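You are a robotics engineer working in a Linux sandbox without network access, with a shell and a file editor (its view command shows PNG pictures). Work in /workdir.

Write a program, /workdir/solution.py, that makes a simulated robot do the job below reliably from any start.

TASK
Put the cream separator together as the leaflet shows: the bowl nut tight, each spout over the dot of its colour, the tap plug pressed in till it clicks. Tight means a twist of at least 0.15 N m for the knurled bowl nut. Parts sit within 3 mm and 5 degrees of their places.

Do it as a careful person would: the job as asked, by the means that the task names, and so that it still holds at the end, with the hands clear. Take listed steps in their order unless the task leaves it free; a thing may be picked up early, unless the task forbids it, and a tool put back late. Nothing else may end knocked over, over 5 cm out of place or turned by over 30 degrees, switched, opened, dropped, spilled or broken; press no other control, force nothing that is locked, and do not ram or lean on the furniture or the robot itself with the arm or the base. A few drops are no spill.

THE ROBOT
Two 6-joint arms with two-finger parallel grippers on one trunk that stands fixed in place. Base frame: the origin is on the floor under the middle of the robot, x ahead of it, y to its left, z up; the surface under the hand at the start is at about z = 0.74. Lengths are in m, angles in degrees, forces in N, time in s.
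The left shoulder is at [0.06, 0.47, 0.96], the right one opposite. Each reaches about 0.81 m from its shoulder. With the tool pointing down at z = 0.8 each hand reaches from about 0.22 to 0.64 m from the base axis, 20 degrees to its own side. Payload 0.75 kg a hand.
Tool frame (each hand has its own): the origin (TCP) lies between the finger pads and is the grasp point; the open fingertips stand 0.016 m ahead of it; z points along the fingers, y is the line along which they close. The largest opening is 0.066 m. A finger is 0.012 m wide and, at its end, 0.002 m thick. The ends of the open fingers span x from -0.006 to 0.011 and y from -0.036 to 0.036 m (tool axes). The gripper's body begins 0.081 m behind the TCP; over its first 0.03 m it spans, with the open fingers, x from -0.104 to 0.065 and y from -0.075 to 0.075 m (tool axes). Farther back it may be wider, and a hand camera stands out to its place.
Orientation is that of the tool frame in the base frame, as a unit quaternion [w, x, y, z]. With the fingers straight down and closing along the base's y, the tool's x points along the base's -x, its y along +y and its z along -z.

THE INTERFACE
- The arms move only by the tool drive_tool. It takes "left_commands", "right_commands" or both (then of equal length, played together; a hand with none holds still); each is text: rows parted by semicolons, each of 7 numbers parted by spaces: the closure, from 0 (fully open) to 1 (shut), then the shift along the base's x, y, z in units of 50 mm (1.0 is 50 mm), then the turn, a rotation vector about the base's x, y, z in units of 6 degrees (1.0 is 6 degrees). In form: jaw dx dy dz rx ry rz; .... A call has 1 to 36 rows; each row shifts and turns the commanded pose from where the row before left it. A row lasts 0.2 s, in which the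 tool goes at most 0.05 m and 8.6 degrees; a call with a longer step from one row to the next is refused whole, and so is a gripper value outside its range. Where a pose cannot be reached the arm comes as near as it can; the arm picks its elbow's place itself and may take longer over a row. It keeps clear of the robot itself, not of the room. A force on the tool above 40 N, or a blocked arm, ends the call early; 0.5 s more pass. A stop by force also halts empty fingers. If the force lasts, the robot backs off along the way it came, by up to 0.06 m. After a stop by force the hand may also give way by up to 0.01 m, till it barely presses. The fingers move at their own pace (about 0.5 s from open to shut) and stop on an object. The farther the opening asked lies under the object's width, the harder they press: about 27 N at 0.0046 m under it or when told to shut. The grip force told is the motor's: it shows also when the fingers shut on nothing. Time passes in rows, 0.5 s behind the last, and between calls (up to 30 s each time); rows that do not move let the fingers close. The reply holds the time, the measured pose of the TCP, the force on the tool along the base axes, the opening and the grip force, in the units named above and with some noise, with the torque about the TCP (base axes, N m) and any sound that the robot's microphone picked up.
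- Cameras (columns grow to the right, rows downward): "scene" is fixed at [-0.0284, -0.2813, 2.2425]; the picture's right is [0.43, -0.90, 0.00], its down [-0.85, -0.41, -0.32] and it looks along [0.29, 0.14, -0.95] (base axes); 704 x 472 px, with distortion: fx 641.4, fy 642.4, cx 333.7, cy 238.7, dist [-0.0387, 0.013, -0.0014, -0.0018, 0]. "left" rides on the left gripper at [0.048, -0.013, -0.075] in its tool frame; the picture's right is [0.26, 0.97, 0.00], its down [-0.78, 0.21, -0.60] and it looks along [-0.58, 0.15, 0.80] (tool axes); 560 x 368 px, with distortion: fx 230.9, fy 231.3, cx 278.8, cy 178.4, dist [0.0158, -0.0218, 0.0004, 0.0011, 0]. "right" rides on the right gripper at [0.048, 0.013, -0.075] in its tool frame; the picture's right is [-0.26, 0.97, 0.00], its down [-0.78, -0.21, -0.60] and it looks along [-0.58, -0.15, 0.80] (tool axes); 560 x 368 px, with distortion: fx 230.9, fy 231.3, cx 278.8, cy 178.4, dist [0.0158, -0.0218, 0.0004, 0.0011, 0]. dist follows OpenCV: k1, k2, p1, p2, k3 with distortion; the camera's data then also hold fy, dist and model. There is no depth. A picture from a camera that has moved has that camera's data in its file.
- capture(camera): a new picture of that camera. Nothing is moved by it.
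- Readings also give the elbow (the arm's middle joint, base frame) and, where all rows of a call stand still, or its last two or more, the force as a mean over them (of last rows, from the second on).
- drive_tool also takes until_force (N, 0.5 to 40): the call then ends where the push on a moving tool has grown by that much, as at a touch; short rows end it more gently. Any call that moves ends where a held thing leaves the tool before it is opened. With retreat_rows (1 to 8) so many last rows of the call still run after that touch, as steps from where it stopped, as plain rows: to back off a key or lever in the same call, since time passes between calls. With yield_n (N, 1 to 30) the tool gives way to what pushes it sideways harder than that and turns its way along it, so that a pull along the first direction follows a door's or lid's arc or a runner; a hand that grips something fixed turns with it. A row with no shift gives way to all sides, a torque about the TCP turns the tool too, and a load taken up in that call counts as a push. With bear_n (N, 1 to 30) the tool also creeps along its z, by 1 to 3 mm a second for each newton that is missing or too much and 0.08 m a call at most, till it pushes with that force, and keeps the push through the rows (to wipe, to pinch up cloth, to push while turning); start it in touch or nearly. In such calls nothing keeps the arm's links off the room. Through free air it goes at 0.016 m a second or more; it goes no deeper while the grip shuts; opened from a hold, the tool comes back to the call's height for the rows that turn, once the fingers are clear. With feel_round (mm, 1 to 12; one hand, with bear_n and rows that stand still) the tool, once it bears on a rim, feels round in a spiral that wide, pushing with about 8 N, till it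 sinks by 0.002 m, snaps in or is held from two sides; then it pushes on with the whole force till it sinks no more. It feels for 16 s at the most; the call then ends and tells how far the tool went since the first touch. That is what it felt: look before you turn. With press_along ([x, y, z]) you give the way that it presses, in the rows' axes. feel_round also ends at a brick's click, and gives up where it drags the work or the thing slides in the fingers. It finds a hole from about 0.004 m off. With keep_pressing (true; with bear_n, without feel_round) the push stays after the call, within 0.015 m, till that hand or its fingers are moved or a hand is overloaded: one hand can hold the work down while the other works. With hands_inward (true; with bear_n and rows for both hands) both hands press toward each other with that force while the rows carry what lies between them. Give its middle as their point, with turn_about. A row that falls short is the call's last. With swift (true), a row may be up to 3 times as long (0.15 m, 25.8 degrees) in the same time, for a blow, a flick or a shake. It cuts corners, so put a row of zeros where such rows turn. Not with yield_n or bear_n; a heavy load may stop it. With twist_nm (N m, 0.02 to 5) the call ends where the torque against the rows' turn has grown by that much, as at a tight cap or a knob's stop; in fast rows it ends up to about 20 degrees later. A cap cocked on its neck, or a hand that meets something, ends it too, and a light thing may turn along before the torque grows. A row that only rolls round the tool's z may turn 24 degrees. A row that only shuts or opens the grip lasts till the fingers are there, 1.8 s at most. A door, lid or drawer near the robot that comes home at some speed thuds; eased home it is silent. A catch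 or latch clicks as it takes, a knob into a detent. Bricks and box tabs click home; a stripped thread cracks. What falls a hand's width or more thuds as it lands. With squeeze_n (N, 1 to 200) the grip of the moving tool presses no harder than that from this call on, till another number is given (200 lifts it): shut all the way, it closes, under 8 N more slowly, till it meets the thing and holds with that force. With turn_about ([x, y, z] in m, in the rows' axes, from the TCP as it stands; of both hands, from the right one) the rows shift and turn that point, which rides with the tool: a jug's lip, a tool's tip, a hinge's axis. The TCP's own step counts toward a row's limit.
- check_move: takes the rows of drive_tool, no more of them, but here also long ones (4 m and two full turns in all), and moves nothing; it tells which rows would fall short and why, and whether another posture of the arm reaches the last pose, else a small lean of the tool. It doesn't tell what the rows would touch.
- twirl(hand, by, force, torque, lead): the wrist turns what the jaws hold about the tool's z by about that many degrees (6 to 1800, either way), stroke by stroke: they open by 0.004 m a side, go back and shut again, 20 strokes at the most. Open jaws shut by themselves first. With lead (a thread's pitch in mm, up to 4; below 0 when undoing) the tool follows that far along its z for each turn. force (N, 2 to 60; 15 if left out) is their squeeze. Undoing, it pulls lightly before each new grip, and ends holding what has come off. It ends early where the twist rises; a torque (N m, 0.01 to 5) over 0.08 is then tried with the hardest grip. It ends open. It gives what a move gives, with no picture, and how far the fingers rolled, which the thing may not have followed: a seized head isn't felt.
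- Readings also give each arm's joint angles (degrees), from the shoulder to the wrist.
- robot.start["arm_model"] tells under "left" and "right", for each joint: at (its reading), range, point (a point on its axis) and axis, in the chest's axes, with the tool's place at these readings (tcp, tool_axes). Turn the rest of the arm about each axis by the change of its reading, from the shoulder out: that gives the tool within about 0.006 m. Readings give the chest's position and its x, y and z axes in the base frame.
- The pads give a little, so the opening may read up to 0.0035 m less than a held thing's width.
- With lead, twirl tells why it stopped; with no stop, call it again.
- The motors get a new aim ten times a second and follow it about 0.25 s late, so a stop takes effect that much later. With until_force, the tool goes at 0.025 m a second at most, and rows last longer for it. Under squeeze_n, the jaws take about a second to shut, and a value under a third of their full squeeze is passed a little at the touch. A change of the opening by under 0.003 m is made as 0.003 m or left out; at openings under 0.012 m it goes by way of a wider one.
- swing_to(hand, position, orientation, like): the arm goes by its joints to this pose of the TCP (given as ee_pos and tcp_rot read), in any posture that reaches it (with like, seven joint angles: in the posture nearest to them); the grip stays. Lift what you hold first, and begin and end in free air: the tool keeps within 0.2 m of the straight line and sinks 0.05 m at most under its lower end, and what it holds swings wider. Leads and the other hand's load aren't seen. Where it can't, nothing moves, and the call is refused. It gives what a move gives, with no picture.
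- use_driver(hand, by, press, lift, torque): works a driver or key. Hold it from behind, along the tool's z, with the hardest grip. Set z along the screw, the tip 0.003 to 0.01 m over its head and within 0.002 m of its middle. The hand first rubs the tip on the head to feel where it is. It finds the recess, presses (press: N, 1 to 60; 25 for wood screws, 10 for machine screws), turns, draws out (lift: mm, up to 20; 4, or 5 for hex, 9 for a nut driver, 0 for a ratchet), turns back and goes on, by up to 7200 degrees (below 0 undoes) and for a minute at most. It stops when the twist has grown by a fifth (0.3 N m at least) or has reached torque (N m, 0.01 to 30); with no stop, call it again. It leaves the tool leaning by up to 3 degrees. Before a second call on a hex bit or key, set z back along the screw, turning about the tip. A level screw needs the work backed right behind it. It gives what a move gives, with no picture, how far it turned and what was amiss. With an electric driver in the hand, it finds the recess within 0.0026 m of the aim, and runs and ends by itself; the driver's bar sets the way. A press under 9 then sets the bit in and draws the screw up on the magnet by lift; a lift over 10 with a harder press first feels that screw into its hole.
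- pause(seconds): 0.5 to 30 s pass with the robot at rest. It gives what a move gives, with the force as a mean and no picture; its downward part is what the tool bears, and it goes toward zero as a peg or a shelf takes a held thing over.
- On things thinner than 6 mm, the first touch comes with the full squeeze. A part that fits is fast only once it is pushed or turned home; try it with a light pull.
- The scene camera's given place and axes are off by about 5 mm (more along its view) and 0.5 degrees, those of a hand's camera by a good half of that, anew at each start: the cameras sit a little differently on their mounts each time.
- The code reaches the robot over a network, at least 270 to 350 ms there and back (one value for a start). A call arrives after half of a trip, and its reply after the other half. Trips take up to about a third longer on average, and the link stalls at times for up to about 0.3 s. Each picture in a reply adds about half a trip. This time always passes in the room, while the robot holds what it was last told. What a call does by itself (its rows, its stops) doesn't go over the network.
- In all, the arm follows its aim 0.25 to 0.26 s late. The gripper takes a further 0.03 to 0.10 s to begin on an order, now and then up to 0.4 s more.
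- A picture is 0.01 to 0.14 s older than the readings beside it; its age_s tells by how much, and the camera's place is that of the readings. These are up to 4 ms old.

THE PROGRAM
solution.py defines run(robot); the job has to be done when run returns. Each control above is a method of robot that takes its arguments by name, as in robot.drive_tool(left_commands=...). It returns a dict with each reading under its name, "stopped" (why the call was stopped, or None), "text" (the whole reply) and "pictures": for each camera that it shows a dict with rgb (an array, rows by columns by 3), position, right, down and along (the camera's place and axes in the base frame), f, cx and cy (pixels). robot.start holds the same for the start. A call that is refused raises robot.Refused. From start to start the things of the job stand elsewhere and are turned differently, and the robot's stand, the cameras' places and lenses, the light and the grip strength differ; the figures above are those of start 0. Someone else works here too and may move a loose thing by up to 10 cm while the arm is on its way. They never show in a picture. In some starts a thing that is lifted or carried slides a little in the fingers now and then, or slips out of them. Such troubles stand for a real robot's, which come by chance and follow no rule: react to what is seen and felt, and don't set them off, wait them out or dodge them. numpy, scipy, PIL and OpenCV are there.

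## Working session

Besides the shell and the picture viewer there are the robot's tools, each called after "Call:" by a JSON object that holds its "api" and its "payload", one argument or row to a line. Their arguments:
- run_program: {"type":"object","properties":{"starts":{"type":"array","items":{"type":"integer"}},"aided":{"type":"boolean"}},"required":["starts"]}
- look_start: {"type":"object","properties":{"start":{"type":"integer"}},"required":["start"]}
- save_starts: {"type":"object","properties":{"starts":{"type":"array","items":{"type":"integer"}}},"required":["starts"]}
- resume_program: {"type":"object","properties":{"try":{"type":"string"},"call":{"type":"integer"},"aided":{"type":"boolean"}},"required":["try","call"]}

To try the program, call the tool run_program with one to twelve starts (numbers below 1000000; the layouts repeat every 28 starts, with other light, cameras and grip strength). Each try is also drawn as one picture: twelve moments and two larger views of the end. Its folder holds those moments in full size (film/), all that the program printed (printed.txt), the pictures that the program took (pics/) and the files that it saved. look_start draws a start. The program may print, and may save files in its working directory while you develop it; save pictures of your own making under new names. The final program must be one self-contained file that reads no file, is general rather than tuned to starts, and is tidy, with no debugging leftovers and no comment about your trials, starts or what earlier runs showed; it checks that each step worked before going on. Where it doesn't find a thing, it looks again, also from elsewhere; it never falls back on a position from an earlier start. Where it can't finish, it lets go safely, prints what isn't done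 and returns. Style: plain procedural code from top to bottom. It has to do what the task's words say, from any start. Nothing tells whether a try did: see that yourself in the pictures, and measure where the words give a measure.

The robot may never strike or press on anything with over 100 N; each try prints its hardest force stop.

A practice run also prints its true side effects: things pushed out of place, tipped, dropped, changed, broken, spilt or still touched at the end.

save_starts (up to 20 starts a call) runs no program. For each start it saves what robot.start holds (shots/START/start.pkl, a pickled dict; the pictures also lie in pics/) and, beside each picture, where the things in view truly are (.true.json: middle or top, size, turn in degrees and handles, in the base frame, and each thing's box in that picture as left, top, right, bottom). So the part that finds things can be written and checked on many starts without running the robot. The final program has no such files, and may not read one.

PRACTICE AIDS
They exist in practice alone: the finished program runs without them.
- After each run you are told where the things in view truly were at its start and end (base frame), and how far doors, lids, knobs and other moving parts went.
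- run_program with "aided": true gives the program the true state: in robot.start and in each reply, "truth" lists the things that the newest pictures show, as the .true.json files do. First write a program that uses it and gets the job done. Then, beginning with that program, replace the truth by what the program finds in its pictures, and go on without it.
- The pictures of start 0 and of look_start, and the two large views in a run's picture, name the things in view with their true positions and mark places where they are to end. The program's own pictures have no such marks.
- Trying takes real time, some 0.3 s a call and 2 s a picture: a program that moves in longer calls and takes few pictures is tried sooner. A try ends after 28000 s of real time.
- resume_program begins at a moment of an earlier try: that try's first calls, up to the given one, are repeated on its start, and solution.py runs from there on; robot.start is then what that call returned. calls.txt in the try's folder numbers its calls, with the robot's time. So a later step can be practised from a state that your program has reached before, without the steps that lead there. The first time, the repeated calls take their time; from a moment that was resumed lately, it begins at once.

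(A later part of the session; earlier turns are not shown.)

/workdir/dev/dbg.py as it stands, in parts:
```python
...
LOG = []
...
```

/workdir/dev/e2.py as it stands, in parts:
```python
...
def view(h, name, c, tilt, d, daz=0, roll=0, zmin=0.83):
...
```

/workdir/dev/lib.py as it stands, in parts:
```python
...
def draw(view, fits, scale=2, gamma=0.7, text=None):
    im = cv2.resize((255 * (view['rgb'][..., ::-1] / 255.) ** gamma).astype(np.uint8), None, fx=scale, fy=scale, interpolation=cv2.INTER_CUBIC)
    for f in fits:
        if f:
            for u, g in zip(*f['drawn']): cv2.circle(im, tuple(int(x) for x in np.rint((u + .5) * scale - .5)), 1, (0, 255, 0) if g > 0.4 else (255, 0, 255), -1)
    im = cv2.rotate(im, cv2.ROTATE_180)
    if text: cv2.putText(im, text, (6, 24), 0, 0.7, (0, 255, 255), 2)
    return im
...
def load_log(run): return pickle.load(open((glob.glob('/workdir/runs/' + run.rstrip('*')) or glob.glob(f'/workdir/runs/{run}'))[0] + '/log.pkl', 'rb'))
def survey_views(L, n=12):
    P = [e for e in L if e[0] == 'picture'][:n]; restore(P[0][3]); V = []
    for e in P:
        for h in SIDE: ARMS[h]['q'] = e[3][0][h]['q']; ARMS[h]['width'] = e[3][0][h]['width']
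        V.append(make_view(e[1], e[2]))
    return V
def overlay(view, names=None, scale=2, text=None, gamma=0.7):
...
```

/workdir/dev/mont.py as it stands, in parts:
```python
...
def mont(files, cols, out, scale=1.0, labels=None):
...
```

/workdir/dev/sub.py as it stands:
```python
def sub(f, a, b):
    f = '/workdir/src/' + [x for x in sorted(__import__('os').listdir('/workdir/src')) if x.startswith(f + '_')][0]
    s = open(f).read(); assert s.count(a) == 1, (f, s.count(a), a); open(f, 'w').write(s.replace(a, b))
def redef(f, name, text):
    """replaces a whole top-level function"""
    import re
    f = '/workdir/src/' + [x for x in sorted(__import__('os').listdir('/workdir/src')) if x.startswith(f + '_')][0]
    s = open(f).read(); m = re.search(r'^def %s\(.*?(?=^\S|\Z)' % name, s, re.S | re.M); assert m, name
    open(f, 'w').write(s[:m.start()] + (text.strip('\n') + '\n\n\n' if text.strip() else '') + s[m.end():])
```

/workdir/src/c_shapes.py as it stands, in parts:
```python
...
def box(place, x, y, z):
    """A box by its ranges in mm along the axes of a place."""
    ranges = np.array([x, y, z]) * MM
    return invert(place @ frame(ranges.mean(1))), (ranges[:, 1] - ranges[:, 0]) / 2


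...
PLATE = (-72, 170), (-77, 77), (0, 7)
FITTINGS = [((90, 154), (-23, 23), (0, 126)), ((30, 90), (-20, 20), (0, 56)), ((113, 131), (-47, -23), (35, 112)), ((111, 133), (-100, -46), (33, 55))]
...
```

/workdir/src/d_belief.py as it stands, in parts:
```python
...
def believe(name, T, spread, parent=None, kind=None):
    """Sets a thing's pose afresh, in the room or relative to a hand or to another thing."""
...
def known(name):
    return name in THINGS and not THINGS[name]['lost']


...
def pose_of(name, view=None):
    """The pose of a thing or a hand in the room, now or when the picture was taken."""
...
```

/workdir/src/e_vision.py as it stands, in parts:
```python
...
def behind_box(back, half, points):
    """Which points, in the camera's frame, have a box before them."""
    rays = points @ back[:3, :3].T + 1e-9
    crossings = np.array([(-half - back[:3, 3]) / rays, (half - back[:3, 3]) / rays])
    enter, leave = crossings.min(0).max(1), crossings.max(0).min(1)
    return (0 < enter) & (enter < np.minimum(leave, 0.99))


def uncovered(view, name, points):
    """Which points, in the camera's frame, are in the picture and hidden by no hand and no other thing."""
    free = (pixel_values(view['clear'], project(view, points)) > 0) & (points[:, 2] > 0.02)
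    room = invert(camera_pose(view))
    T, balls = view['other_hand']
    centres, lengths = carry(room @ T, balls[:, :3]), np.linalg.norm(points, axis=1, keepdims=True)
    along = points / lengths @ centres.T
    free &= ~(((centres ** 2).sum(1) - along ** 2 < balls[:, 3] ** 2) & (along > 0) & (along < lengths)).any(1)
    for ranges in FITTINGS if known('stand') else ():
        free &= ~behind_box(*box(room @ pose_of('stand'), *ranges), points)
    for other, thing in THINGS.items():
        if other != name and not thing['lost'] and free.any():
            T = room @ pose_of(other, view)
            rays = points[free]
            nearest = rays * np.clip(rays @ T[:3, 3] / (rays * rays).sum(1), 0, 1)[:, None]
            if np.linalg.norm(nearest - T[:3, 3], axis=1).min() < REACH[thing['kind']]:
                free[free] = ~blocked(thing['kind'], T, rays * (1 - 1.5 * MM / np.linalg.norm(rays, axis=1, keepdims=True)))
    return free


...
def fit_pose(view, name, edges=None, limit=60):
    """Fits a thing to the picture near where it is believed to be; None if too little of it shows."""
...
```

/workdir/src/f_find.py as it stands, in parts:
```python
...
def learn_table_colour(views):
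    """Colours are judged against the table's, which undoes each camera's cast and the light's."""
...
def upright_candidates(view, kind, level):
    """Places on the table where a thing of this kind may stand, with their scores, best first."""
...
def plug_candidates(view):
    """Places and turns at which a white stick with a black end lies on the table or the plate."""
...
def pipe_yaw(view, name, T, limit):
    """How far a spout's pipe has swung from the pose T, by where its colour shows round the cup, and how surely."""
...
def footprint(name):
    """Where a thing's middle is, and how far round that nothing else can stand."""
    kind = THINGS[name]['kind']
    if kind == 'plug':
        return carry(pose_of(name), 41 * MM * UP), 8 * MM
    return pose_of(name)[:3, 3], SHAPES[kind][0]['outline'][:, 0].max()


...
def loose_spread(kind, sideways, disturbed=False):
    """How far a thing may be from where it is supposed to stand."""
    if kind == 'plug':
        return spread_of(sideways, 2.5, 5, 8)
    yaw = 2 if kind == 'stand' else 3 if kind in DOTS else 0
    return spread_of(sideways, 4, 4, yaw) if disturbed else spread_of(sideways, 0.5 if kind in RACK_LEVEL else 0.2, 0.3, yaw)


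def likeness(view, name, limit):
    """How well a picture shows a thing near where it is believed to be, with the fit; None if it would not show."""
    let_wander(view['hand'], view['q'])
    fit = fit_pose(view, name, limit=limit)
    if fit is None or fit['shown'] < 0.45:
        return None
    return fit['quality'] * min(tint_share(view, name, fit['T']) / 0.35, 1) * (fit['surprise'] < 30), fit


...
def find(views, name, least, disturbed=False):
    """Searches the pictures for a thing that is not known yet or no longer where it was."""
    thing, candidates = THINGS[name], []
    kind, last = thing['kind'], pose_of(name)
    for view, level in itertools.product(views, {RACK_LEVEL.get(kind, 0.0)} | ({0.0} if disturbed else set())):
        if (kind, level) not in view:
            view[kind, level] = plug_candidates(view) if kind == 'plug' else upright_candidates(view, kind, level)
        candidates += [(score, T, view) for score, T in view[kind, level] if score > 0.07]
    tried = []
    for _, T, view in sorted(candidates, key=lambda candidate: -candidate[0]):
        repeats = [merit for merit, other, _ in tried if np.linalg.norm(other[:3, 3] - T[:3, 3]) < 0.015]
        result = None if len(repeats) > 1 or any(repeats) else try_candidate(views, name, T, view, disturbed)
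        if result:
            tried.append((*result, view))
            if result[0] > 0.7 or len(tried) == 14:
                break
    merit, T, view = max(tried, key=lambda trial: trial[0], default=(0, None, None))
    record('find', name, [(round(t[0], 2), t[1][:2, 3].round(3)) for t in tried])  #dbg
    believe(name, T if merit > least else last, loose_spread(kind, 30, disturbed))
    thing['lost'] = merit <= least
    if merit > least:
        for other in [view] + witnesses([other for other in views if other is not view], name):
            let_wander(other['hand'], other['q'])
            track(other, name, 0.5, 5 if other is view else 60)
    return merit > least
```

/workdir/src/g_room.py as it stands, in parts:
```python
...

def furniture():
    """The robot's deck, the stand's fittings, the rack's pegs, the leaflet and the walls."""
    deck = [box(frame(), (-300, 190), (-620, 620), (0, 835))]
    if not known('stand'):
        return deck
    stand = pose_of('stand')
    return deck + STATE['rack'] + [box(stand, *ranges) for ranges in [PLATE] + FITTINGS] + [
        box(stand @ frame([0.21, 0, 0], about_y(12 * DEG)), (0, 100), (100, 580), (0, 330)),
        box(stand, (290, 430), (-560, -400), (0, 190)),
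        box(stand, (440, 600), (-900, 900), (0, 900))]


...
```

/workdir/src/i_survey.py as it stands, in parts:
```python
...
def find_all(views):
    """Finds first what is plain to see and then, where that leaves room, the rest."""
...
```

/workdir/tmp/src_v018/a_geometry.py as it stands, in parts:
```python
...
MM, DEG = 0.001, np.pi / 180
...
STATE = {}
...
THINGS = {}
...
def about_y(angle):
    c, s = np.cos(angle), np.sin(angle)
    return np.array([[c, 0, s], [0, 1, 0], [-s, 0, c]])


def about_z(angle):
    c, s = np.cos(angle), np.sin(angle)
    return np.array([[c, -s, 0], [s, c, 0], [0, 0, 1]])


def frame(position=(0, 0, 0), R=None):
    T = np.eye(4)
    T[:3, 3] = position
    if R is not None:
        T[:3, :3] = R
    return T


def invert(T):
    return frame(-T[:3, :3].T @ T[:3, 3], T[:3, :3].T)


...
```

```bash
cd /workdir && cat dev/build.sh dev/dbg.py dev/x7.py dev/lib.py dev/t21.py dev/t22.py dev/sub.py dev/n.sh; ls runs; du -sh runs
```

```text
#!/bin/bash
# dev build: modules + debugging helpers + the given main
cd /workdir; (cat src/a_geometry.py dev/dbg.py; for f in src/[b-y]_*.py; do cat $f; done; cat ${1:-src/z_run.py}) > solution.py; python -m py_compile solution.py
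import pickle, time, copy
np.set_printoptions(precision=4, suppress=True, linewidth=200)
LOG = []
CALLS = [0]
def record(*entry): LOG.append(entry)
def snapshot(): return copy.deepcopy((ARMS, THINGS, {k: (v.astype(np.float32) if k == 'P' else v) for k, v in STATE.items() if k not in ('robot', 'reply', 'views')}))
def record_picture(hand, picture, truth=None): LOG.append(('picture', hand, picture, snapshot(), truth, CALLS[0]))
def save_log(): pickle.dump(LOG, open('log.pkl', 'wb'))
def note(*words):
    text = ' '.join(('%.2f' % w if isinstance(w, float) else str(np.round(w, 1)) if isinstance(w, np.ndarray) else str(w)) for w in words)
    LOG.append(('note', CALLS[0], text, time.time(), STATE.get('reply', {}).get('time')))
def checkpoint(label): LOG.append(('checkpoint', label, CALLS[0], copy.deepcopy((ARMS, THINGS, {k: v for k, v in STATE.items() if k not in ('robot', 'reply', 'views')}))))
class Counted:
    def __init__(self, robot): self.robot = robot
    def __getattr__(self, name):
        f = getattr(self.robot, name)
        if name in ('start', 'Refused'): return f
        def call(**k):
            CALLS[0] += 1
            return f(**k)
        return call
def load_checkpoint(robot, run, label):
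    import glob
    e = [e for e in pickle.load(open(glob.glob('/workdir/runs/%s*' % run)[0] + '/log.pkl', 'rb')) if e[0] == 'checkpoint' and e[1] == label][-1]
    a, t, s = e[3]; ARMS.update(a); THINGS.update(t); STATE.update(s); STATE['robot'] = robot; CALLS[0] = e[2]
def truth_of(*names):
    e = [e for e in LOG if e[0] == 'picture'][-1][4] or []
    return [(t['name'][:10], t['centre'][:2], t['foot_top_z'], t['yaw'], t['tilt']) for t in (e['things'] if isinstance(e, dict) else e) if any(n in t['name'] for n in names)]
def run(robot):
    robot = Counted(robot)
    try:
        start_up(robot)
        survey()
        checkpoint('survey')
        for name in ['blue spout', 'yellow spout', 'chamber', 'float', 'tank', 'plug']:
            for attempt in range(3):
                try:
                    fit_part(name)
                    note('DONE', name, truth_of('spout', 'chamber', 'float', 'tank', 'plug'))
                    checkpoint(name)
                    break
                except RuntimeError as e:
                    note('TROUBLE', name, str(e)); print(name, e)
                    photograph('left'); photograph('right')
                    if attempt == 2 or THINGS[name]['parent'] in ARMS and holds(THINGS[name]['parent'], name): return
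                    recover(name)
    except Exception as e:
        import traceback; note('CRASH', traceback.format_exc()); print(traceback.format_exc()[-600:])
    finally:
        save_log()
import sys, glob, json, types
sys.path.insert(0, '/workdir/dev')
from mont import mont
for _f in sorted(glob.glob('/workdir/src/*.py')):
    exec(compile(open(_f).read(), _f, 'exec'))
    if 'a_geo' in _f: exec(open('/workdir/dev/dbg.py').read())
def restore(snap):
    a, t, s = copy.deepcopy(snap); ARMS.clear(); ARMS.update(a); THINGS.clear(); THINGS.update(t); STATE.update(s); STATE['P'] = STATE['P'].astype(float)
def draw(view, fits, scale=2, gamma=0.7, text=None):
    im = cv2.resize((255 * (view['rgb'][..., ::-1] / 255.) ** gamma).astype(np.uint8), None, fx=scale, fy=scale, interpolation=cv2.INTER_CUBIC)
    for f in fits:
        if f:
            for u, g in zip(*f['drawn']): cv2.circle(im, tuple(int(x) for x in np.rint((u + .5) * scale - .5)), 1, (0, 255, 0) if g > 0.4 else (255, 0, 255), -1)
    im = cv2.rotate(im, cv2.ROTATE_180)
    if text: cv2.putText(im, text, (6, 24), 0, 0.7, (0, 255, 255), 2)
    return im
KIND = {'bowl base': 'base', 'sealing ring': 'ring', 'cone disc': 'disc', 'brass top disc': 'top disc', 'bowl hood': 'hood', 'skim milk spout': 'blue spout', 'cream spout': 'yellow spout', 'float chamber': 'chamber', 'milk float': 'float', 'milk tank': 'tank', 'knurled bowl nut': 'nut', 'tap plug': 'plug', 'tap stand': 'holder'}
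def load_log(run): return pickle.load(open((glob.glob('/workdir/runs/' + run.rstrip('*')) or glob.glob(f'/workdir/runs/{run}'))[0] + '/log.pkl', 'rb'))
def survey_views(L, n=12):
    P = [e for e in L if e[0] == 'picture'][:n]; restore(P[0][3]); V = []
    for e in P:
        for h in SIDE: ARMS[h]['q'] = e[3][0][h]['q']; ARMS[h]['width'] = e[3][0][h]['width']
        V.append(make_view(e[1], e[2]))
    return V
def overlay(view, names=None, scale=2, text=None, gamma=0.7):
    fits = []
    for name in names or THINGS:
        if THINGS[name]['lost']: continue
        T = predict(view, name)[0]
        if T[2, 3] < -0.1 or np.linalg.norm(T[:3, 3]) > 0.6: continue
        p, t = visible_edges(view, THINGS[name]['kind'], T); p = p[uncovered(view, name, carry(T, p))]
        fits.append({'drawn': (project(view, carry(T, p)), np.ones(len(p)))})
    return draw(view, fits, scale, gamma, text)
def plot(xs, ys, cs=None, title='', size=(330, 220), ylim=None, ystep=0.5):
    im = np.full((size[1], size[0], 3), 255, np.uint8); xs = np.asarray(xs, float); ys = np.asarray(ys, float)
    lo, hi = ylim or (ys.min() - 1e-3, ys.max() + 1e-3)
    X = lambda x: int(30 + (x - xs.min()) / (np.ptp(xs) + 1e-9) * (size[0] - 36)); Y = lambda y: int(size[1] - 6 - (y - lo) / (hi - lo) * (size[1] - 26))
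    for g in np.arange(np.ceil(lo / ystep) * ystep, hi, ystep):
        cv2.line(im, (30, Y(g)), (size[0], Y(g)), (220, 220, 220)); cv2.putText(im, '%g' % round(g, 3), (0, Y(g) + 3), 0, 0.35, (0, 0, 0))
    for i, (x, y) in enumerate(zip(xs, ys)): cv2.circle(im, (X(x), Y(y)), 2, (0, 0, 0) if cs is None else cs[i], -1)
    cv2.putText(im, title, (32, 13), 0, 0.45, (0, 0, 0)); return im
# finder on logged surveys against truth
exec(open('/workdir/dev/lib.py').read())
def true_places(L):
    out=[]
    for e in [e for e in L if e[0]=='picture'][:12]:
        for t in (e[4]['things'] if isinstance(e[4],dict) else e[4] or []):
            if t['name'] in KIND and not any(k==KIND[t['name']] and np.linalg.norm(np.subtract(c,t['centre']))<0.02 for k,c,_ in out): out.append((KIND[t['name']],t['centre'],t))
    return out
for run in sys.argv[1:]:
    L=load_log(run); V=survey_views(L); THINGS.clear(); STATE['P']=STATE['P'][:50,:50]; LOG.clear(); learn_table_colour(V); t0=time.time()
    find_all(V); TP=true_places(L); line=[]
    for n in SEARCH_ORDER:
        F=[e for e in LOG if e[0]=='find' and e[1]==n]; kind=THINGS[n]['kind']; tr=F[-1][2]
        c=footprint(n)[0] if n not in DOTS else carry(pose_of(n),[0.032,0,0])
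        d=min([np.linalg.norm(np.subtract(x,c)[:2]) for k,x,_ in TP if k==kind],default=-0.001)/MM
        best=max([t[0] for t in tr],default=0)
        false=[t[0] for f in F for t in f[2] if n not in('plug','stand','holder') and min([np.linalg.norm(np.subtract(x[:2],t[1])) for k,x,_ in TP if k==kind],default=0)>(0.06 if n in DOTS else 0.035)]
        line.append('%s %d%s%s%s'%(n.replace(' spout','').replace('disc ','d'),100*best,'' if known(n) else ' LOST',' OFF%d'%d if known(n) and d>9 else '',' f%d'%(100*max(false)) if false and max(false)>0.4 else ''))
    print(run,'%.0fs'%(time.time()-t0),', '.join(line),flush=True)
exec(open('/workdir/dev/lib.py').read())
run,name=sys.argv[1:3]
L=load_log(run); V=survey_views(L); THINGS.clear(); STATE['P']=STATE['P'][:50,:50]; LOG.clear(); learn_table_colour(V)
_t=try_candidate
def try_candidate(views,n,T,view,d):
    r=_t(views,n,T,view,d)
    if n==name and r:
        believe(n,T,loose_spread(THINGS[n]['kind'],30)); f=fit_pose(view,n,limit=5)
        print(n,[v is view for v in V].index(True),T[:2,3].round(3),round(r[0],2),f and (round(f['quality'],2),round(f['shown'],2),round(tint_share(view,n,f['T']),2),round(f['surprise'],1)))
    return r
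find_all(V)
def sub(f, a, b):
    f = '/workdir/src/' + [x for x in sorted(__import__('os').listdir('/workdir/src')) if x.startswith(f + '_')][0]
    s = open(f).read(); assert s.count(a) == 1, (f, s.count(a), a); open(f, 'w').write(s.replace(a, b))
def redef(f, name, text):
    """replaces a whole top-level function"""
    import re
    f = '/workdir/src/' + [x for x in sorted(__import__('os').listdir('/workdir/src')) if x.startswith(f + '_')][0]
    s = open(f).read(); m = re.search(r'^def %s\(.*?(?=^\S|\Z)' % name, s, re.S | re.M); assert m, name
    open(f, 'w').write(s[:m.start()] + (text.strip('\n') + '\n\n\n' if text.strip() else '') + s[m.end():])
#!/bin/bash
# n.sh RUN [from_call to_call] : notes without the survey
python /workdir/dev/notes.py $1 | grep -v '^[0-9]* find ' | awk -v a=${2:-0} -v b=${3:-99999} '$1=="=="||($1>=a&&$1<=b)' | sed 's/np.float64//g; s/  */ /g; s/\[ /[/g' | cut -c1-${W:-190}
002_start1
004_start0
005_start0
006_start1
006_start2
006_start3
007_start1
008_start18
008_start2
008_start7
009_start2
010_start2
011_start2
012_start2
013_start2
014_start2
014_start3
014_start7
015_start2
016_start0
016_start18
016_start2
016_start23
016_start27
016_start7
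017_start2
017_start23
017_start7
018_start0
018_start13
018_start15
018_start17
018_start18
018_start2
018_start23
018_start24
018_start27
018_start5
018_start7
018_start8
1.4G	runs
```

```bash
cd /workdir && cat dev/x4.py; cat dev/notes.py dev/truth.py dev/plugs.py; ls runs/018_start0 | head -20; ls shots/0 shots/0/pics
```

```text
def run(robot):
    robot = Counted(robot)
    try:
        load_checkpoint(robot, '010', 'hood')
        for name, z in [('base', 88), ('ring', 92.8), ('top disc', 122), ('hood', 97.8)] + [(d, 98 + 4 * i) for i, d in enumerate(DISCS)]:
            believe(name, frame([0, 0, z * MM]), spread_of(0.4, 0.3, 0.3), 'stand')
        for n in DISCS + ['top disc', 'ring']: THINGS[n]['lost'] = True
        name = 'nut'
        seat = frame([0, 0, 173 * MM])
        plan = plan_move(name, pose_of('stand') @ seat, 14 * MM)
        note('plan', name, plan and (plan['hand'], int(plan['tilt']), float(round(plan['cost'], 1))))
        park(other_hand(plan['hand']))
        if not take(name, plan): return
        put(name, seat, plan, 14 * MM, 2 * MM, -2 * MM)
        note(truth_of('nut', 'base'))
        checkpoint(name)
        believe('nut', frame([0, 0, THINGS['nut']['T'][2, 3]]), spread_of(0.5, 1, 1), 'stand')
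        s = plan_strokes(); hand = s['hand']; helper = other_hand(hand)
        note('strokes', hand, s['tilt'], s['stroke'] / DEG, s['merit'])
        pad = np.array([PAD_X, 0, 0.011])
        ARMS[helper]['jaw'] = 0
        travel(helper, backed(pose_of('hood') @ s['hold'], 0.06))
        view = photograph(helper); fits = [track(view, n) for n in ('stand', 'hood', 'nut')]
        note('helper', [f and round(float(f['quality']), 2) for f in fits])
        T = pose_of('hood') @ s['hold']
        glide(helper, T, 0.008); settle(helper, T, 1 * MM, point=pad)
        set_jaw(helper, 0.054)
        note('hold', ARMS[helper]['width'] / MM, ARMS[helper]['squeeze'], difference(tool_pose(helper), T)[:3] / MM)
        glide(helper, shifted(T, -4 * MM * UP), free=False)
        note('hold', ARMS[helper]['width'] / MM, ARMS[helper]['squeeze'], difference(tool_pose(helper), T)[:3] / MM)
        photograph(helper)
        ARMS[hand]['jaw'] = 1 - 0.045 / OPENING
        travel(hand, backed(pose_of('nut') @ s['grip'], 0.04))
        view = photograph(hand); fits = [track(view, n) for n in ('stand', 'hood', 'nut')]
        z = THINGS['nut']['T'][2, 3] + 1.5 * MM
        glide(hand, pose_of('stand') @ frame(z * UP) @ s['grip'], 0.008)
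        extra = 0
        for k in range(26):
            axis = pose_of('stand') @ frame(z * UP)
            settle(hand, axis @ s['grip'], 1 * MM, point=pad)
            set_jaw(hand, 0)
            sink = PITCH * s['stroke'] / (2 * np.pi)
            parts = 1 if k < 13 else 3 if not extra else 9
            for a in range(parts):
                r = orbit(hand, shifted(axis, -a * sink / parts * UP), s['grip'], -a * s['stroke'] / parts, -(a + 1) * s['stroke'] / parts, sink / parts, free=False, rest=2, **({} if extra else {'twist_nm': 0.3}))
                lag = difference(tool_pose(hand), axis @ frame(R=about_z(-(a + 1) * s['stroke'] / parts)) @ s['grip']) / np.repeat([MM, DEG], 3)
                note('turn', k, a, 'lag', lag, 'torque', r[hand + '_wrist_torque'][2], r[helper + '_wrist_torque'][2], 'w', ARMS[hand]['width'] / MM, 'hold', ARMS[helper]['width'] / MM, ARMS[helper]['squeeze'], r['stopped'], [w for w in r['text'].split('\n') if 'sound' in w or 'heard' in w])
                if r['stopped']: break
            done = (-(a + 1) * s['stroke'] / parts) + lag[5] * DEG
            relax(hand)
            set_jaw(hand, release_width('nut'))
            z = max(z - sink, 165.5 * MM)
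            orbit(hand, axis, s['grip'], done, 0, sink)
            if k % 3 == 0 or k > 12:
                view = photograph(helper); loosen('nut', spread_of(0, 1.5, 0)); fits = [track(view, n) for n in ('hood', 'nut')]
                note(truth_of('nut', 'base', 'hood'), THINGS['nut']['T'][:3, 3] / MM, z / MM, [f and round(float(f['quality']), 2) for f in fits])
            if extra == 2: break
            extra += bool(extra or r['stopped'])
        photograph(hand)
        glide(hand, backed(tool_pose(hand), 0.05)); park(hand)
        relax(helper); set_jaw(helper, OPENING); glide(helper, backed(tool_pose(helper), 0.06)); photograph(helper)
        note(truth_of('nut', 'base', 'hood'))
        believe('nut', frame([0, 0, 164 * MM]), spread_of(0.5, 1, 1), 'stand')
        checkpoint('tight')
        for name, z, rise, entry, release in [('blue spout', 87.7, 100, 45, -4), ('yellow spout', 137.2, 50, 12, -4), ('chamber', 171, 22, 10, -4), ('float', 184, 46, 10, 0), ('tank', 212, 22, 8, -4)]:
            seat = frame([0, 0, z * MM], about_z(np.arctan2(DOTS[name][1], DOTS[name][0]) if name in DOTS else 0))
            plan = plan_move(name, pose_of('stand') @ seat, rise * MM)
            note('plan', name, plan and (plan['hand'], int(plan['tilt']), float(round(plan['cost'], 1))))
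            if plan is None: continue
            park(other_hand(plan['hand']))
            if not take(name, plan): break
            put(name, seat, plan, rise * MM, entry * MM, release * MM)
            note(truth_of('spout', 'chamber', 'float', 'tank'))
            checkpoint(name)
    finally:
        save_log()
import pickle, sys, glob
for d in glob.glob('/workdir/runs/' + sys.argv[1]) or sorted(glob.glob('/workdir/runs/%s*' % sys.argv[1])):
    print('==', d)
    for e in pickle.load(open(d + '/log.pkl', 'rb')):
        if e[0] == 'note' and (len(sys.argv) < 3 or any(k in e[2] for k in sys.argv[2:])): print(e[1], e[2])
        if e[0] == 'checkpoint' and len(sys.argv) < 3: print(e[2], 'CHECKPOINT', e[1])
# usage: truth.py RUN name...   prints a thing's true pose whenever it changes
import pickle, sys, glob
for d in glob.glob('/workdir/runs/' + sys.argv[1]) or sorted(glob.glob('/workdir/runs/%s*' % sys.argv[1])):
    print('==', d); last = {}; k = -1
    for e in pickle.load(open(d + '/log.pkl', 'rb')):
        if e[0] != 'picture': continue
        k += 1
        if not e[4]: continue
        for t in (e[4]['things'] if isinstance(e[4], dict) else e[4]):
            if any(n in t['name'] for n in sys.argv[2:]):
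                v = (t['centre'][:2], t['foot_top_z'], t['yaw'], t['tilt'])
                if last.get(t['name']) != v: print(k, 'c%d' % e[5], t['name'], *v)
                last[t['name']] = v
exec(open('/workdir/dev/lib.py').read())
import os
rows={}
for d in sorted(glob.glob('/workdir/runs/%s*'%sys.argv[1])):
    if not os.path.exists(d+'/log.pkl'): continue
    L=pickle.load(open(d+'/log.pkl','rb')); P=[e for e in L if e[0]=='picture']
    T=[t for e in P for t in (e[4]['things'] if isinstance(e[4],dict) else e[4] or []) if t['name']=='tap plug']
    n=[e[2] for e in L if e[0]=='note' and e[2].startswith('find plug')]
    restore(P[-1][3]); s=pose_of('stand')[:3,3]
    print(d[-8:], 'stand',(s[:2]/MM).round(), 'plug rel', T and (((np.array(T[0]['centre'])-s)/MM).round(), T[0]['yaw'], T[0]['tilt']), 'belief', not THINGS['plug']['lost'], ((footprint('plug')[0]-s)/MM).round(), pose_of('plug')[:3,2].round(2))
calls.txt
film
film.png
log.pkl
pics
printed.txt
solution.py
shots/0:
pics
start.pkl

shots/0/pics:
000_left.json
000_left.png
000_left.true.json
000_right.json
000_right.png
000_right.true.json
000_scene.json
000_scene.png
000_scene.true.json
```

```bash
cd /workdir && python dev/t21.py 018_start0 018_start15 018_start8 018_start24 2>&1 | cut -c1-400; cat dev/mont.py dev/showc.py
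```

```text
018_start0 26s stand 61, blue 62, yellow 68, ring 67, top disc 0 LOST, tank 78 OFF9, chamber 66, d1 71, d2 74, d3 69 f49, d4 68 f48, d5 68 f50, d6 67 f50, hood 60 f44, base 64 f42, float 62 f52, nut 74, holder 73, plug 60
018_start15 25s stand 62, blue 0 LOST, yellow 67, ring 52, top disc 70, tank 75, chamber 66, d1 70 f46, d2 70 f48, d3 69 f44, d4 67 f45, d5 65 f44, d6 64 f49, hood 68 f46, base 65, float 59 f47, nut 73, holder 75, plug 57
018_start8 24s stand 68, blue 65, yellow 69, ring 76 OFF11, top disc 76 OFF13, tank 75 OFF12, chamber 63 OFF13, d1 72 OFF14, d2 75 OFF13, d3 74 OFF12, d4 73 OFF12, d5 70 OFF14, d6 77 OFF11 f54, hood 80 OFF13, base 68 OFF13 f45, float 56 OFF19 f56, nut 80 OFF18, holder 80, plug 69
018_start24 25s stand 61, blue 57, yellow 0 LOST, ring 74, top disc 70, tank 70, chamber 64, d1 74, d2 73, d3 73, d4 74, d5 71, d6 69 f57, hood 76, base 66, float 72, nut 80, holder 74, plug 63
import sys, cv2, numpy as np
def mont(files, cols, out, scale=1.0, labels=None):
    ims=[cv2.imread(f) if isinstance(f,str) else f for f in files]
    ims=[cv2.resize(i,None,fx=scale,fy=scale,interpolation=cv2.INTER_CUBIC if scale>1 else cv2.INTER_AREA) for i in ims]
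    h=max(i.shape[0] for i in ims); w=max(i.shape[1] for i in ims)
    rows=(len(ims)+cols-1)//cols
    M=np.zeros((rows*h,cols*w,3),np.uint8)
    for k,i in enumerate(ims):
        y,x=k//cols*h,k%cols*w
        M[y:y+i.shape[0],x:x+i.shape[1]]=i
        if labels: cv2.putText(M,str(labels[k]),(x+4,y+16),0,0.5,(0,255,0),1)
    cv2.imwrite(out,M)
if __name__=='__main__':
    out=sys.argv[1]; cols=int(sys.argv[2]); sc=float(sys.argv[3]); fs=sys.argv[4:]
    mont(fs,cols,out,sc,[f.replace('/pics','').replace('.png','')[-28:] for f in fs])
# showc.py RUN call,call,... [cols scale raw]  pictures by call number
exec(open('/workdir/dev/lib.py').read())
L=load_log(sys.argv[1]+'*'); idx=[i for i,e in enumerate(L) if e[0]=='picture']
if ':' in sys.argv[2]: a,b=map(int,sys.argv[2].split(':')); calls=range(a,b+1)
else: calls=[int(a) for a in sys.argv[2].split(',')]
cols=int(sys.argv[3]) if len(sys.argv)>3 else 3; scale=float(sys.argv[4]) if len(sys.argv)>4 else 1
ims=[]
for k,i in enumerate(idx):
    e=L[i]
    if e[5] in calls:
        fits=[f[2] for f in L[i+1:(idx+[len(L)])[k+1]] if f[0]=='fit' and f[2]][:14]
        ims.append(draw({'rgb':e[2]['rgb']},[] if 'raw' in sys.argv else fits,scale,0.6,f'c{e[5]} {e[1][0]}'))
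mont(ims,cols,'/workdir/tmp/m.png')
```

View /workdir/start0/pics/000_scene.png

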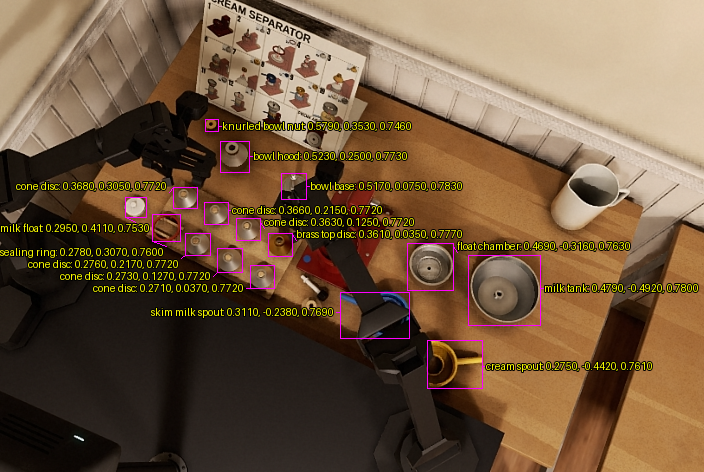

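```bash
cd /workdir && (python dev/t22.py 018_start15 "blue spout" & python dev/t22.py 018_start24 "yellow spout"; wait) 2>&1 | cut -c1-200; python dev/t22.py 018_start0 "top disc"
```

```text
yellow spout 0 [ 0.295 -0.469] 0 (np.float64(0.39), np.float64(0.94), np.float32(0.5), np.float64(0.8))
yellow spout 0 [ 0.295 -0.48 ] 0 (np.float64(0.37), np.float64(0.94), np.float32(0.49), np.float64(6.9))
yellow spout 5 [ 0.309 -0.485] 0 (np.float64(0.29), np.float64(1.0), np.float32(0.54), np.float64(0.6))
yellow spout 0 [ 0.295 -0.469] 0 (np.float64(0.37), np.float64(0.94), np.float32(0.44), np.float64(1.8))
yellow spout 0 [ 0.295 -0.48 ] 0 (np.float64(0.34), np.float64(0.94), np.float32(0.58), np.float64(1.8))
yellow spout 5 [ 0.291 -0.485] 0 (np.float64(0.29), np.float64(1.0), np.float32(0.57), np.float64(1.0))
blue spout 5 [ 0.258 -0.247] 0.57 (np.float64(0.59), np.float64(0.51), np.float32(0.79), np.float64(7.2))
blue spout 0 [ 0.241 -0.244] 0.57 (np.float64(0.59), np.float64(1.0), np.float32(0.74), np.float64(4.5))
blue spout 5 [ 0.262 -0.235] 0 (np.float64(0.36), np.float64(0.52), np.float32(0.68), np.float64(10.5))
blue spout 0 [ 0.247 -0.245] 0 (np.float64(0.32), np.float64(1.0), np.float32(0.57), np.float64(3.7))
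blue spout 5 [ 0.258 -0.247] 0 (np.float64(0.31), np.float64(0.56), np.float32(0.54), np.float64(1.4))
blue spout 0 [ 0.241 -0.244] 0 (np.float64(0.3), np.float64(1.0), np.float32(0.5), np.float64(3.5))
blue spout 0 [ 0.234 -0.235] 0 (np.float64(0.27), np.float64(1.0), np.float32(0.31), np.float64(8.5))
blue spout 5 [ 0.262 -0.235] 0 (np.float64(0.27), np.float64(0.53), np.float32(0.57), np.float64(3.9))
top disc 7 [0.361 0.033] 0 (np.float64(0.85), np.float64(0.34), np.float32(0.89), np.float64(0.4))
top disc 7 [0.557 0.33 ] 0 (np.float64(0.34), np.float64(0.73), np.float32(0.5), np.float64(0.1))
top disc 9 [0.565 0.359] 0 (np.float64(0.18), np.float64(0.94), np.float32(0.41), np.float64(0.1))
top disc 11 [0.543 0.359] 0 (np.float64(0.21), np.float64(1.0), np.float32(0.28), np.float64(0.1))
top disc 11 [0.545 0.36 ] 0 (np.float64(0.21), np.float64(1.0), np.float32(0.28), np.float64(0.1))
top disc 7 [0.554 0.285] 0 (np.float64(0.29), np.float64(1.0), np.float32(0.31), np.float64(0.2))
top disc 8 [0.558 0.334] 0 (np.float64(0.21), np.float64(0.71), np.float32(0.42), np.float64(0.1))
top disc 0 [ 0.545 -0.049] 0 (np.float64(0.22), np.float64(0.73), np.float32(0.44), np.float64(0.2))
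top disc 0 [0.364 0.033] 0 (np.float64(0.82), np.float64(0.29), np.float32(0.92), np.float64(0.1))
top disc 0 [ 0.542 -0.048] 0 (np.float64(0.28), np.float64(0.7), np.float32(0.23), np.float64(0.2))
top disc 5 [ 0.221 -0.785] 0 (np.float64(0.19), np.float64(0.75), np.float32(0.45), np.float64(0.0))
top disc 5 [ 0.263 -0.785] 0 (np.float64(0.19), np.float64(1.0), np.float32(0.38), np.float64(0.5))
top disc 7 [0.545 0.287] 0 (np.float64(0.27), np.float64(1.0), np.float32(0.31), np.float64(0.1))
top disc 0 [0.339 0.021] 0 (np.float64(0.3), np.float64(0.72), np.float32(0.37), np.float64(0.2))
top disc 7 [0.361 0.033] 0 (np.float64(0.86), np.float64(0.39), np.float32(0.88), np.float64(0.3))
top disc 11 [0.543 0.359] 0 (np.float64(0.18), np.float64(1.0), np.float32(0.28), np.float64(0.7))
top disc 0 [ 0.545 -0.049] 0 (np.float64(0.21), np.float64(0.73), np.float32(0.39), np.float64(0.2))
top disc 11 [0.54  0.365] 0 (np.float64(0.18), np.float64(1.0), np.float32(0.28), np.float64(0.5))
top disc 6 [0.545 0.333] 0 (np.float64(0.23), np.float64(1.0), np.float32(0.27), np.float64(0.2))
top disc 0 [0.364 0.033] 0 (np.float64(0.8), np.float64(0.29), np.float32(0.92), np.float64(0.1))
top disc 0 [ 0.542 -0.048] 0 (np.float64(0.2), np.float64(0.72), np.float32(0.39), np.float64(0.1))
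top disc 5 [ 0.221 -0.785] 0 (np.float64(0.19), np.float64(0.85), np.float32(0.4), np.float64(0.0))
top disc 5 [ 0.263 -0.785] 0 (np.float64(0.19), np.float64(1.0), np.float32(0.38), np.float64(0.2))
top disc 0 [0.339 0.021] 0 (np.float64(0.29), np.float64(0.72), np.float32(0.34), np.float64(0.2))
top disc 0 [ 0.579 -0.029] 0 (np.float64(0.29), np.float64(0.9), np.float32(0.4), np.float64(0.0))
top disc 5 [ 0.295 -0.483] 0 (np.float64(0.28), np.float64(0.88), np.float32(0.3), np.float64(0.3))
top disc 8 [0.595 0.272] 0 (np.float64(0.12), np.float64(0.97), np.float32(0.53), np.float64(0.1))
top disc 0 [ 0.534 -0.328] 0 (np.float64(0.23), np.float64(0.83), np.float32(0.38), np.float64(0.1))
```

```bash
cd /workdir && cat > dev/t23.py <<'EOF'
exec(open('/workdir/dev/lib.py').read())
run=sys.argv[1]
L=load_log(run); V=survey_views(L); THINGS.clear(); STATE['P']=STATE['P'][:50,:50]; LOG.clear(); learn_table_colour(V)
find_all(V)
for n in THINGS: print(n, known(n), (footprint(n)[0]/MM).round())
idx=[int(a) for a in sys.argv[2].split(',')]
mont([overlay(V[i],None,1.5,str(i)) for i in idx],2,'/workdir/tmp/%s.png'%(sys.argv[3] if len(sys.argv)>3 else 'm'))
EOF
(python dev/t23.py 018_start15 0,5 m > tmp/o1 & python dev/t23.py 018_start24 0,5 m2 > tmp/o2; wait); paste tmp/o1 tmp/o2; python dev/mont.py tmp/m3.png 1 1 tmp/m.png tmp/m2.png
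```

```text
stand True [ 353. -101.  742.]	stand True [ 357. -152.  738.]
blue spout False [430.   0. 740.]	blue spout True [ 254. -311.  739.]
yellow spout True [ 237. -419.  741.]	yellow spout False [430.   0. 740.]
ring True [234. 322. 758.]	ring True [261. 273. 761.]
top disc True [339.  55. 757.]	top disc True [349.  -0. 758.]
tank True [ 438. -486.  741.]	tank True [ 503. -569.  736.]
chamber True [ 515. -297.  740.]	chamber True [ 583. -284.  738.]
disc 1 True [243. 140. 761.]	disc 1 True [257.   1. 758.]
disc 2 True [247.  50. 760.]	disc 2 True [259.  92. 758.]
disc 3 True [329. 236. 760.]	disc 3 True [350.  91. 756.]
disc 4 True [238. 232. 760.]	disc 4 True [352. 273. 758.]
disc 5 True [325. 327. 759.]	disc 5 True [351. 182. 757.]
disc 6 True [334. 145. 758.]	disc 6 True [260. 183. 758.]
hood True [499. 158. 742.]	hood True [445. 100. 741.]
base True [482.  43. 740.]	base True [510.  -7. 741.]
float True [452. 316. 740.]	float True [534. 197. 741.]
nut True [456. 246. 740.]	nut True [460. 229. 740.]
holder True [ 208. -102.  740.]	holder True [ 213. -152.  740.]
plug True [ 272. -118.  752.]	plug True [ 281. -218.  756.]
```

View /workdir/tmp/m3.png

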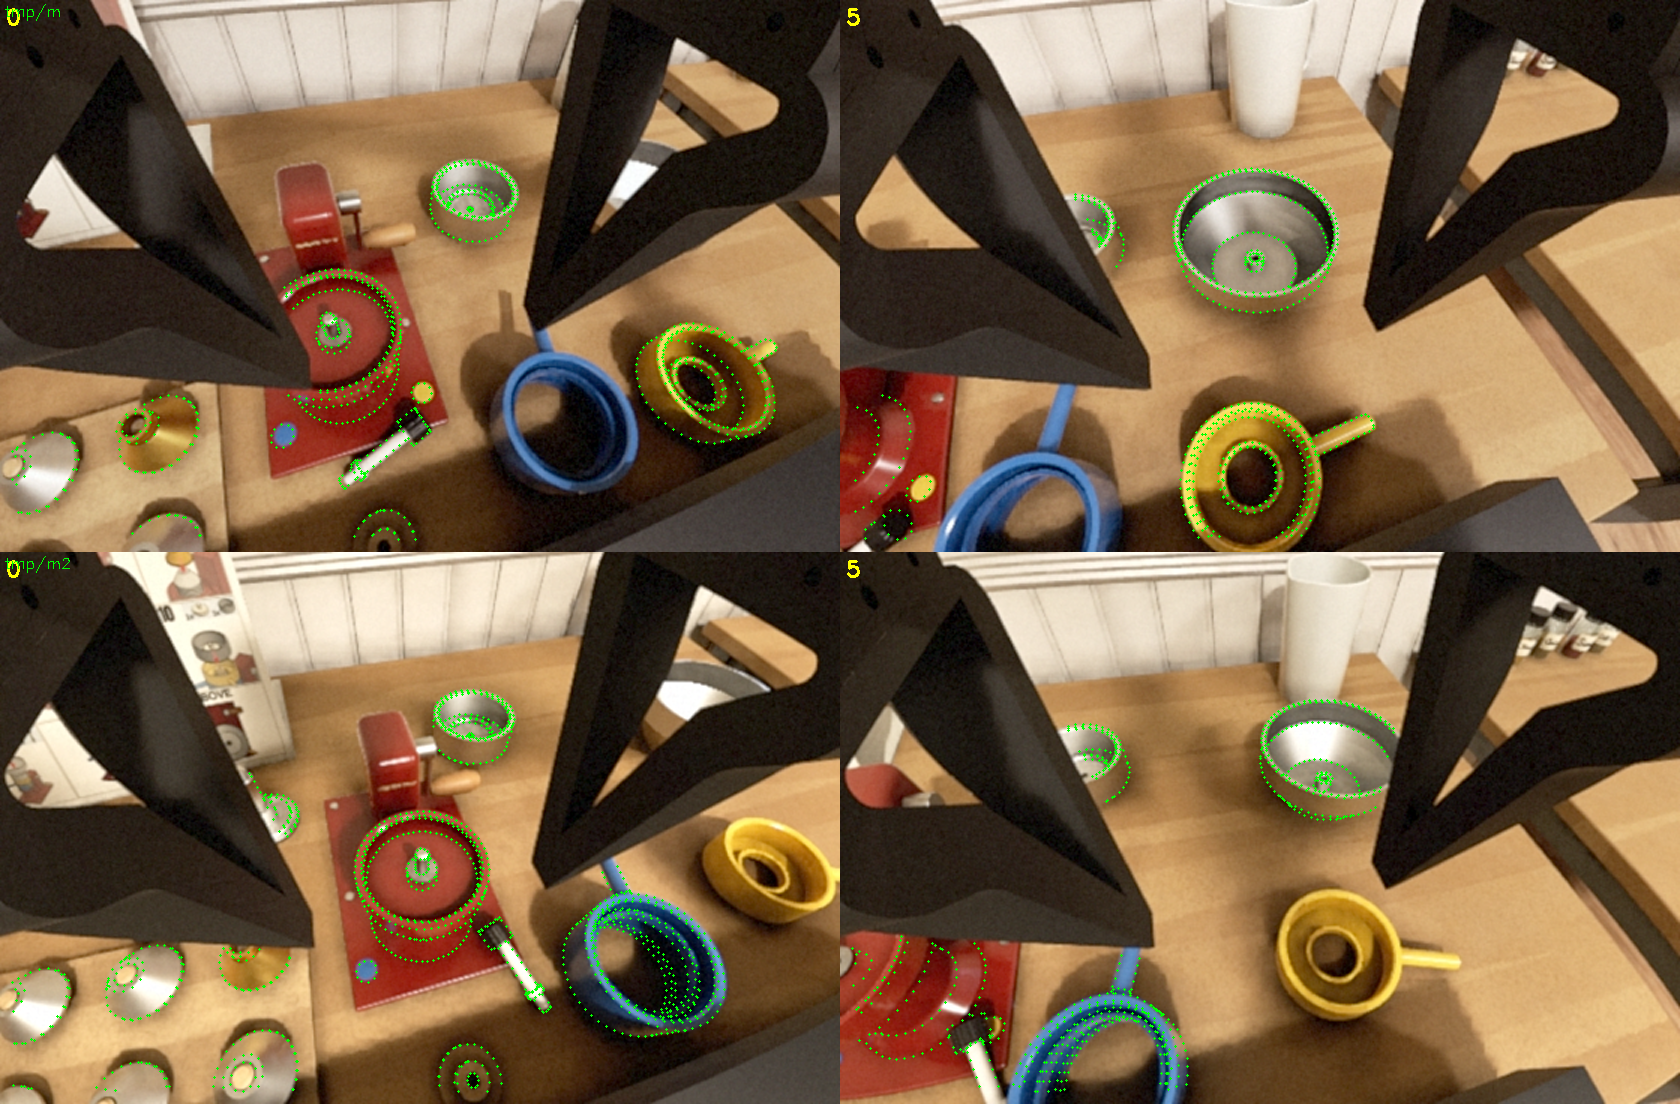

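```bash
cd /workdir && cat > tmp/e1.py <<'EOF'
import sys; sys.path.insert(0,'/workdir/dev')
from sub import *
redef('g','furniture','''
def fixtures():
    """What stands up round the spindle: the stand's fittings, the leaflet, the jug and the wall."""
    if not known('stand'):
        return []
    stand = pose_of('stand')
    return [box(stand, *ranges) for ranges in FITTINGS] + [
        box(stand @ frame([0.21, 0, 0], about_y(12 * DEG)), (0, 100), (100, 580), (0, 330)),
        box(stand, (290, 430), (-560, -400), (0, 190)),
        box(stand, (440, 600), (-900, 900), (0, 900))]


def furniture():
    """The fixtures with the robot's deck, the stand's plate and the rack."""
    plate = [box(pose_of('stand'), *PLATE)] if known('stand') else []
    return fixtures() + plate + STATE['rack'] + [box(frame(), (-300, 190), (-620, 620), (0, 835))]
''')
sub('e','''    for ranges in FITTINGS if known('stand') else ():
        free &= ~behind_box(*box(room @ pose_of('stand'), *ranges), points)
''','''    for back, half in fixtures():
        free &= ~behind_box(back @ invert(room), half, points)
''')
sub('f','''        if (kind, level) not in view:
            view[kind, level] = plug_candidates(view) if kind == 'plug' else upright_candidates(view, kind, level)
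        candidates += [(score, T, view) for score, T in view[kind, level] if score > 0.07]
''','''        found = plug_candidates(view) if kind == 'plug' else upright_candidates(view, kind, level)
        candidates += [(score, T, view) for score, T in found if score > 0.07]
''')
sub('f','''    if fit is None or fit['shown'] < 0.45:
        return None
    return fit['quality'] * min(''','''    if fit is None or fit['shown'] < 0.27:
        return None
    return fit['quality'] * min(fit['shown'] + 0.55, 1) * min(''')
EOF
python tmp/e1.py; (python dev/t21.py 018_start0 018_start15 018_start8 018_start24 018_start2 018_start5 > tmp/o1 & python dev/t21.py 018_start7 018_start13 018_start17 018_start18 018_start23 018_start27 > tmp/o2; wait); cat tmp/o1 tmp/o2 | cut -c1-330
```

```text
018_start0 32s stand 60, blue 62, yellow 66, ring 67, top disc 67, tank 78 OFF9, chamber 66, d1 71, d2 74, d3 69 f48, d4 69 f49, d5 68 f48, d6 67 f49, hood 63 f45, base 65, float 61, nut 75, holder 70, plug 60
018_start15 40s stand 62, blue 59, yellow 68, ring 59, top disc 70, tank 75, chamber 66, d1 70 f43, d2 69 f47, d3 69 f48, d4 67 f48, d5 65 f46, d6 65 f47, hood 68 f44, base 66, float 57, nut 73, holder 75, plug 57
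018_start8 30s stand 69, blue 68, yellow 69, ring 76 OFF11, top disc 73 OFF13, tank 75 OFF12, chamber 66 OFF12, d1 74 OFF13, d2 70 OFF14, d3 72 OFF12, d4 75 OFF11 f48, d5 70 OFF12 f48, d6 68 OFF14 f52, hood 81 OFF13, base 68 OFF13, float 60 OFF17, nut 79 OFF17, holder 79, plug 69
018_start24 31s stand 65, blue 59, yellow 0 LOST, ring 74, top disc 70, tank 70, chamber 64, d1 74, d2 71, d3 71, d4 73, d5 74, d6 69 f59, hood 76, base 66, float 72, nut 80, holder 74, plug 63
018_start2 29s stand 67, blue 62, yellow 73, ring 66, top disc 67, tank 78, chamber 62, d1 71, d2 70 f52, d3 70 f49, d4 70, d5 68 f51, d6 69 f51, hood 75, base 68, float 75, nut 75, holder 70, plug 70
018_start5 40s stand 66, blue 56, yellow 0 LOST, ring 74, top disc 71, tank 61 OFF10, chamber 61, d1 72, d2 70, d3 73, d4 71, d5 67 f52, d6 64 f52, hood 79, base 70, float 75, nut 82, holder 75, plug 51
018_start7 38s stand 56, blue 55, yellow 63, ring 65 f42, top disc 64 f43, tank 69, chamber 61, d1 72, d2 69 f48, d3 70 f47, d4 70 f50, d5 68 f55, d6 68 f50, hood 72, base 63, float 67 f54, nut 70, holder 44 LOST, plug 64
018_start13 37s stand 65, blue 61, yellow 71, ring 74 OFF10, top disc 74 OFF11, tank 77 OFF11, chamber 64 OFF13, d1 74 OFF12, d2 71 OFF10, d3 74 OFF10, d4 68 OFF12 f52, d5 67 OFF11 f52, d6 68 OFF10 f52, hood 69 OFF11 f42, base 68 OFF12, float 71 OFF18, nut 79 OFF13, holder 75, plug 60
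018_start17 32s stand 68, blue 62, yellow 0 LOST, ring 72, top disc 73, tank 70 OFF10, chamber 64, d1 70 f51, d2 69 f51, d3 69 f51, d4 67 f51, d5 64 f50, d6 61 f44, hood 74, base 63, float 70, nut 73, holder 73, plug 60
018_start18 30s stand 63, blue 57, yellow 61, ring 72, top disc 71, tank 69, chamber 62, d1 76, d2 71, d3 71, d4 69 f54, d5 69 f55, d6 66 f55, hood 76, base 69, float 67, nut 56, holder 73, plug 65
018_start23 31s stand 67, blue 60, yellow 69, ring 75, top disc 70, tank 70, chamber 63, d1 76, d2 75, d3 68 f49, d4 68 f51, d5 67 f47, d6 66 f48, hood 78, base 67 f45, float 62 OFF10 f44, nut 81, holder 77, plug 61
018_start27 31s stand 65, blue 63, yellow 63, ring 65, top disc 73, tank 76, chamber 67, d1 70, d2 76, d3 72, d4 72, d5 76, d6 66 f54, hood 69 f45, base 67, float 66 f52, nut 76, holder 76, plug 64
```

```bash
cd /workdir && cat > dev/t24.py <<'EOF'
exec(open('/workdir/dev/lib.py').read())
run,name=sys.argv[1:3]
L=load_log(run); V=survey_views(L); THINGS.clear(); STATE['P']=STATE['P'][:50,:50]; LOG.clear(); learn_table_colour(V)
find_all(V); ims=[]
for i,view in enumerate(V):
    for score,T in upright_candidates(view,name,0.0)[:2]:
        if score<0.07: continue
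        believe(name,T,loose_spread(name,30)); y=pipe_yaw(view,name,T,184)
        believe(name,T@frame(R=about_z(y[0])),loose_spread(name,30))
        a=overlay(view,[name],1.2,'%d %.2f'%(i,score))
        f=fit_pose(view,name,limit=5); print(i,round(score,2),T[:2,3].round(3),np.round(y,2),f and round(f['quality'],2))
        ims+= [a,draw(view,[f],1.2)]
mont(ims[:6],2,'/workdir/tmp/m.png')
EOF
python dev/t24.py 018_start24 "yellow spout"
```

```text
0 0.11 [ 0.295 -0.467] [-1.85  0.59] 0.36
0 0.09 [ 0.295 -0.472] [-1.01  0.55] 0.38
5 0.26 [ 0.302 -0.505] [-1.82  0.2 ] 0.7
5 0.21 [ 0.295 -0.502] [-1.71  0.22] 0.7
```

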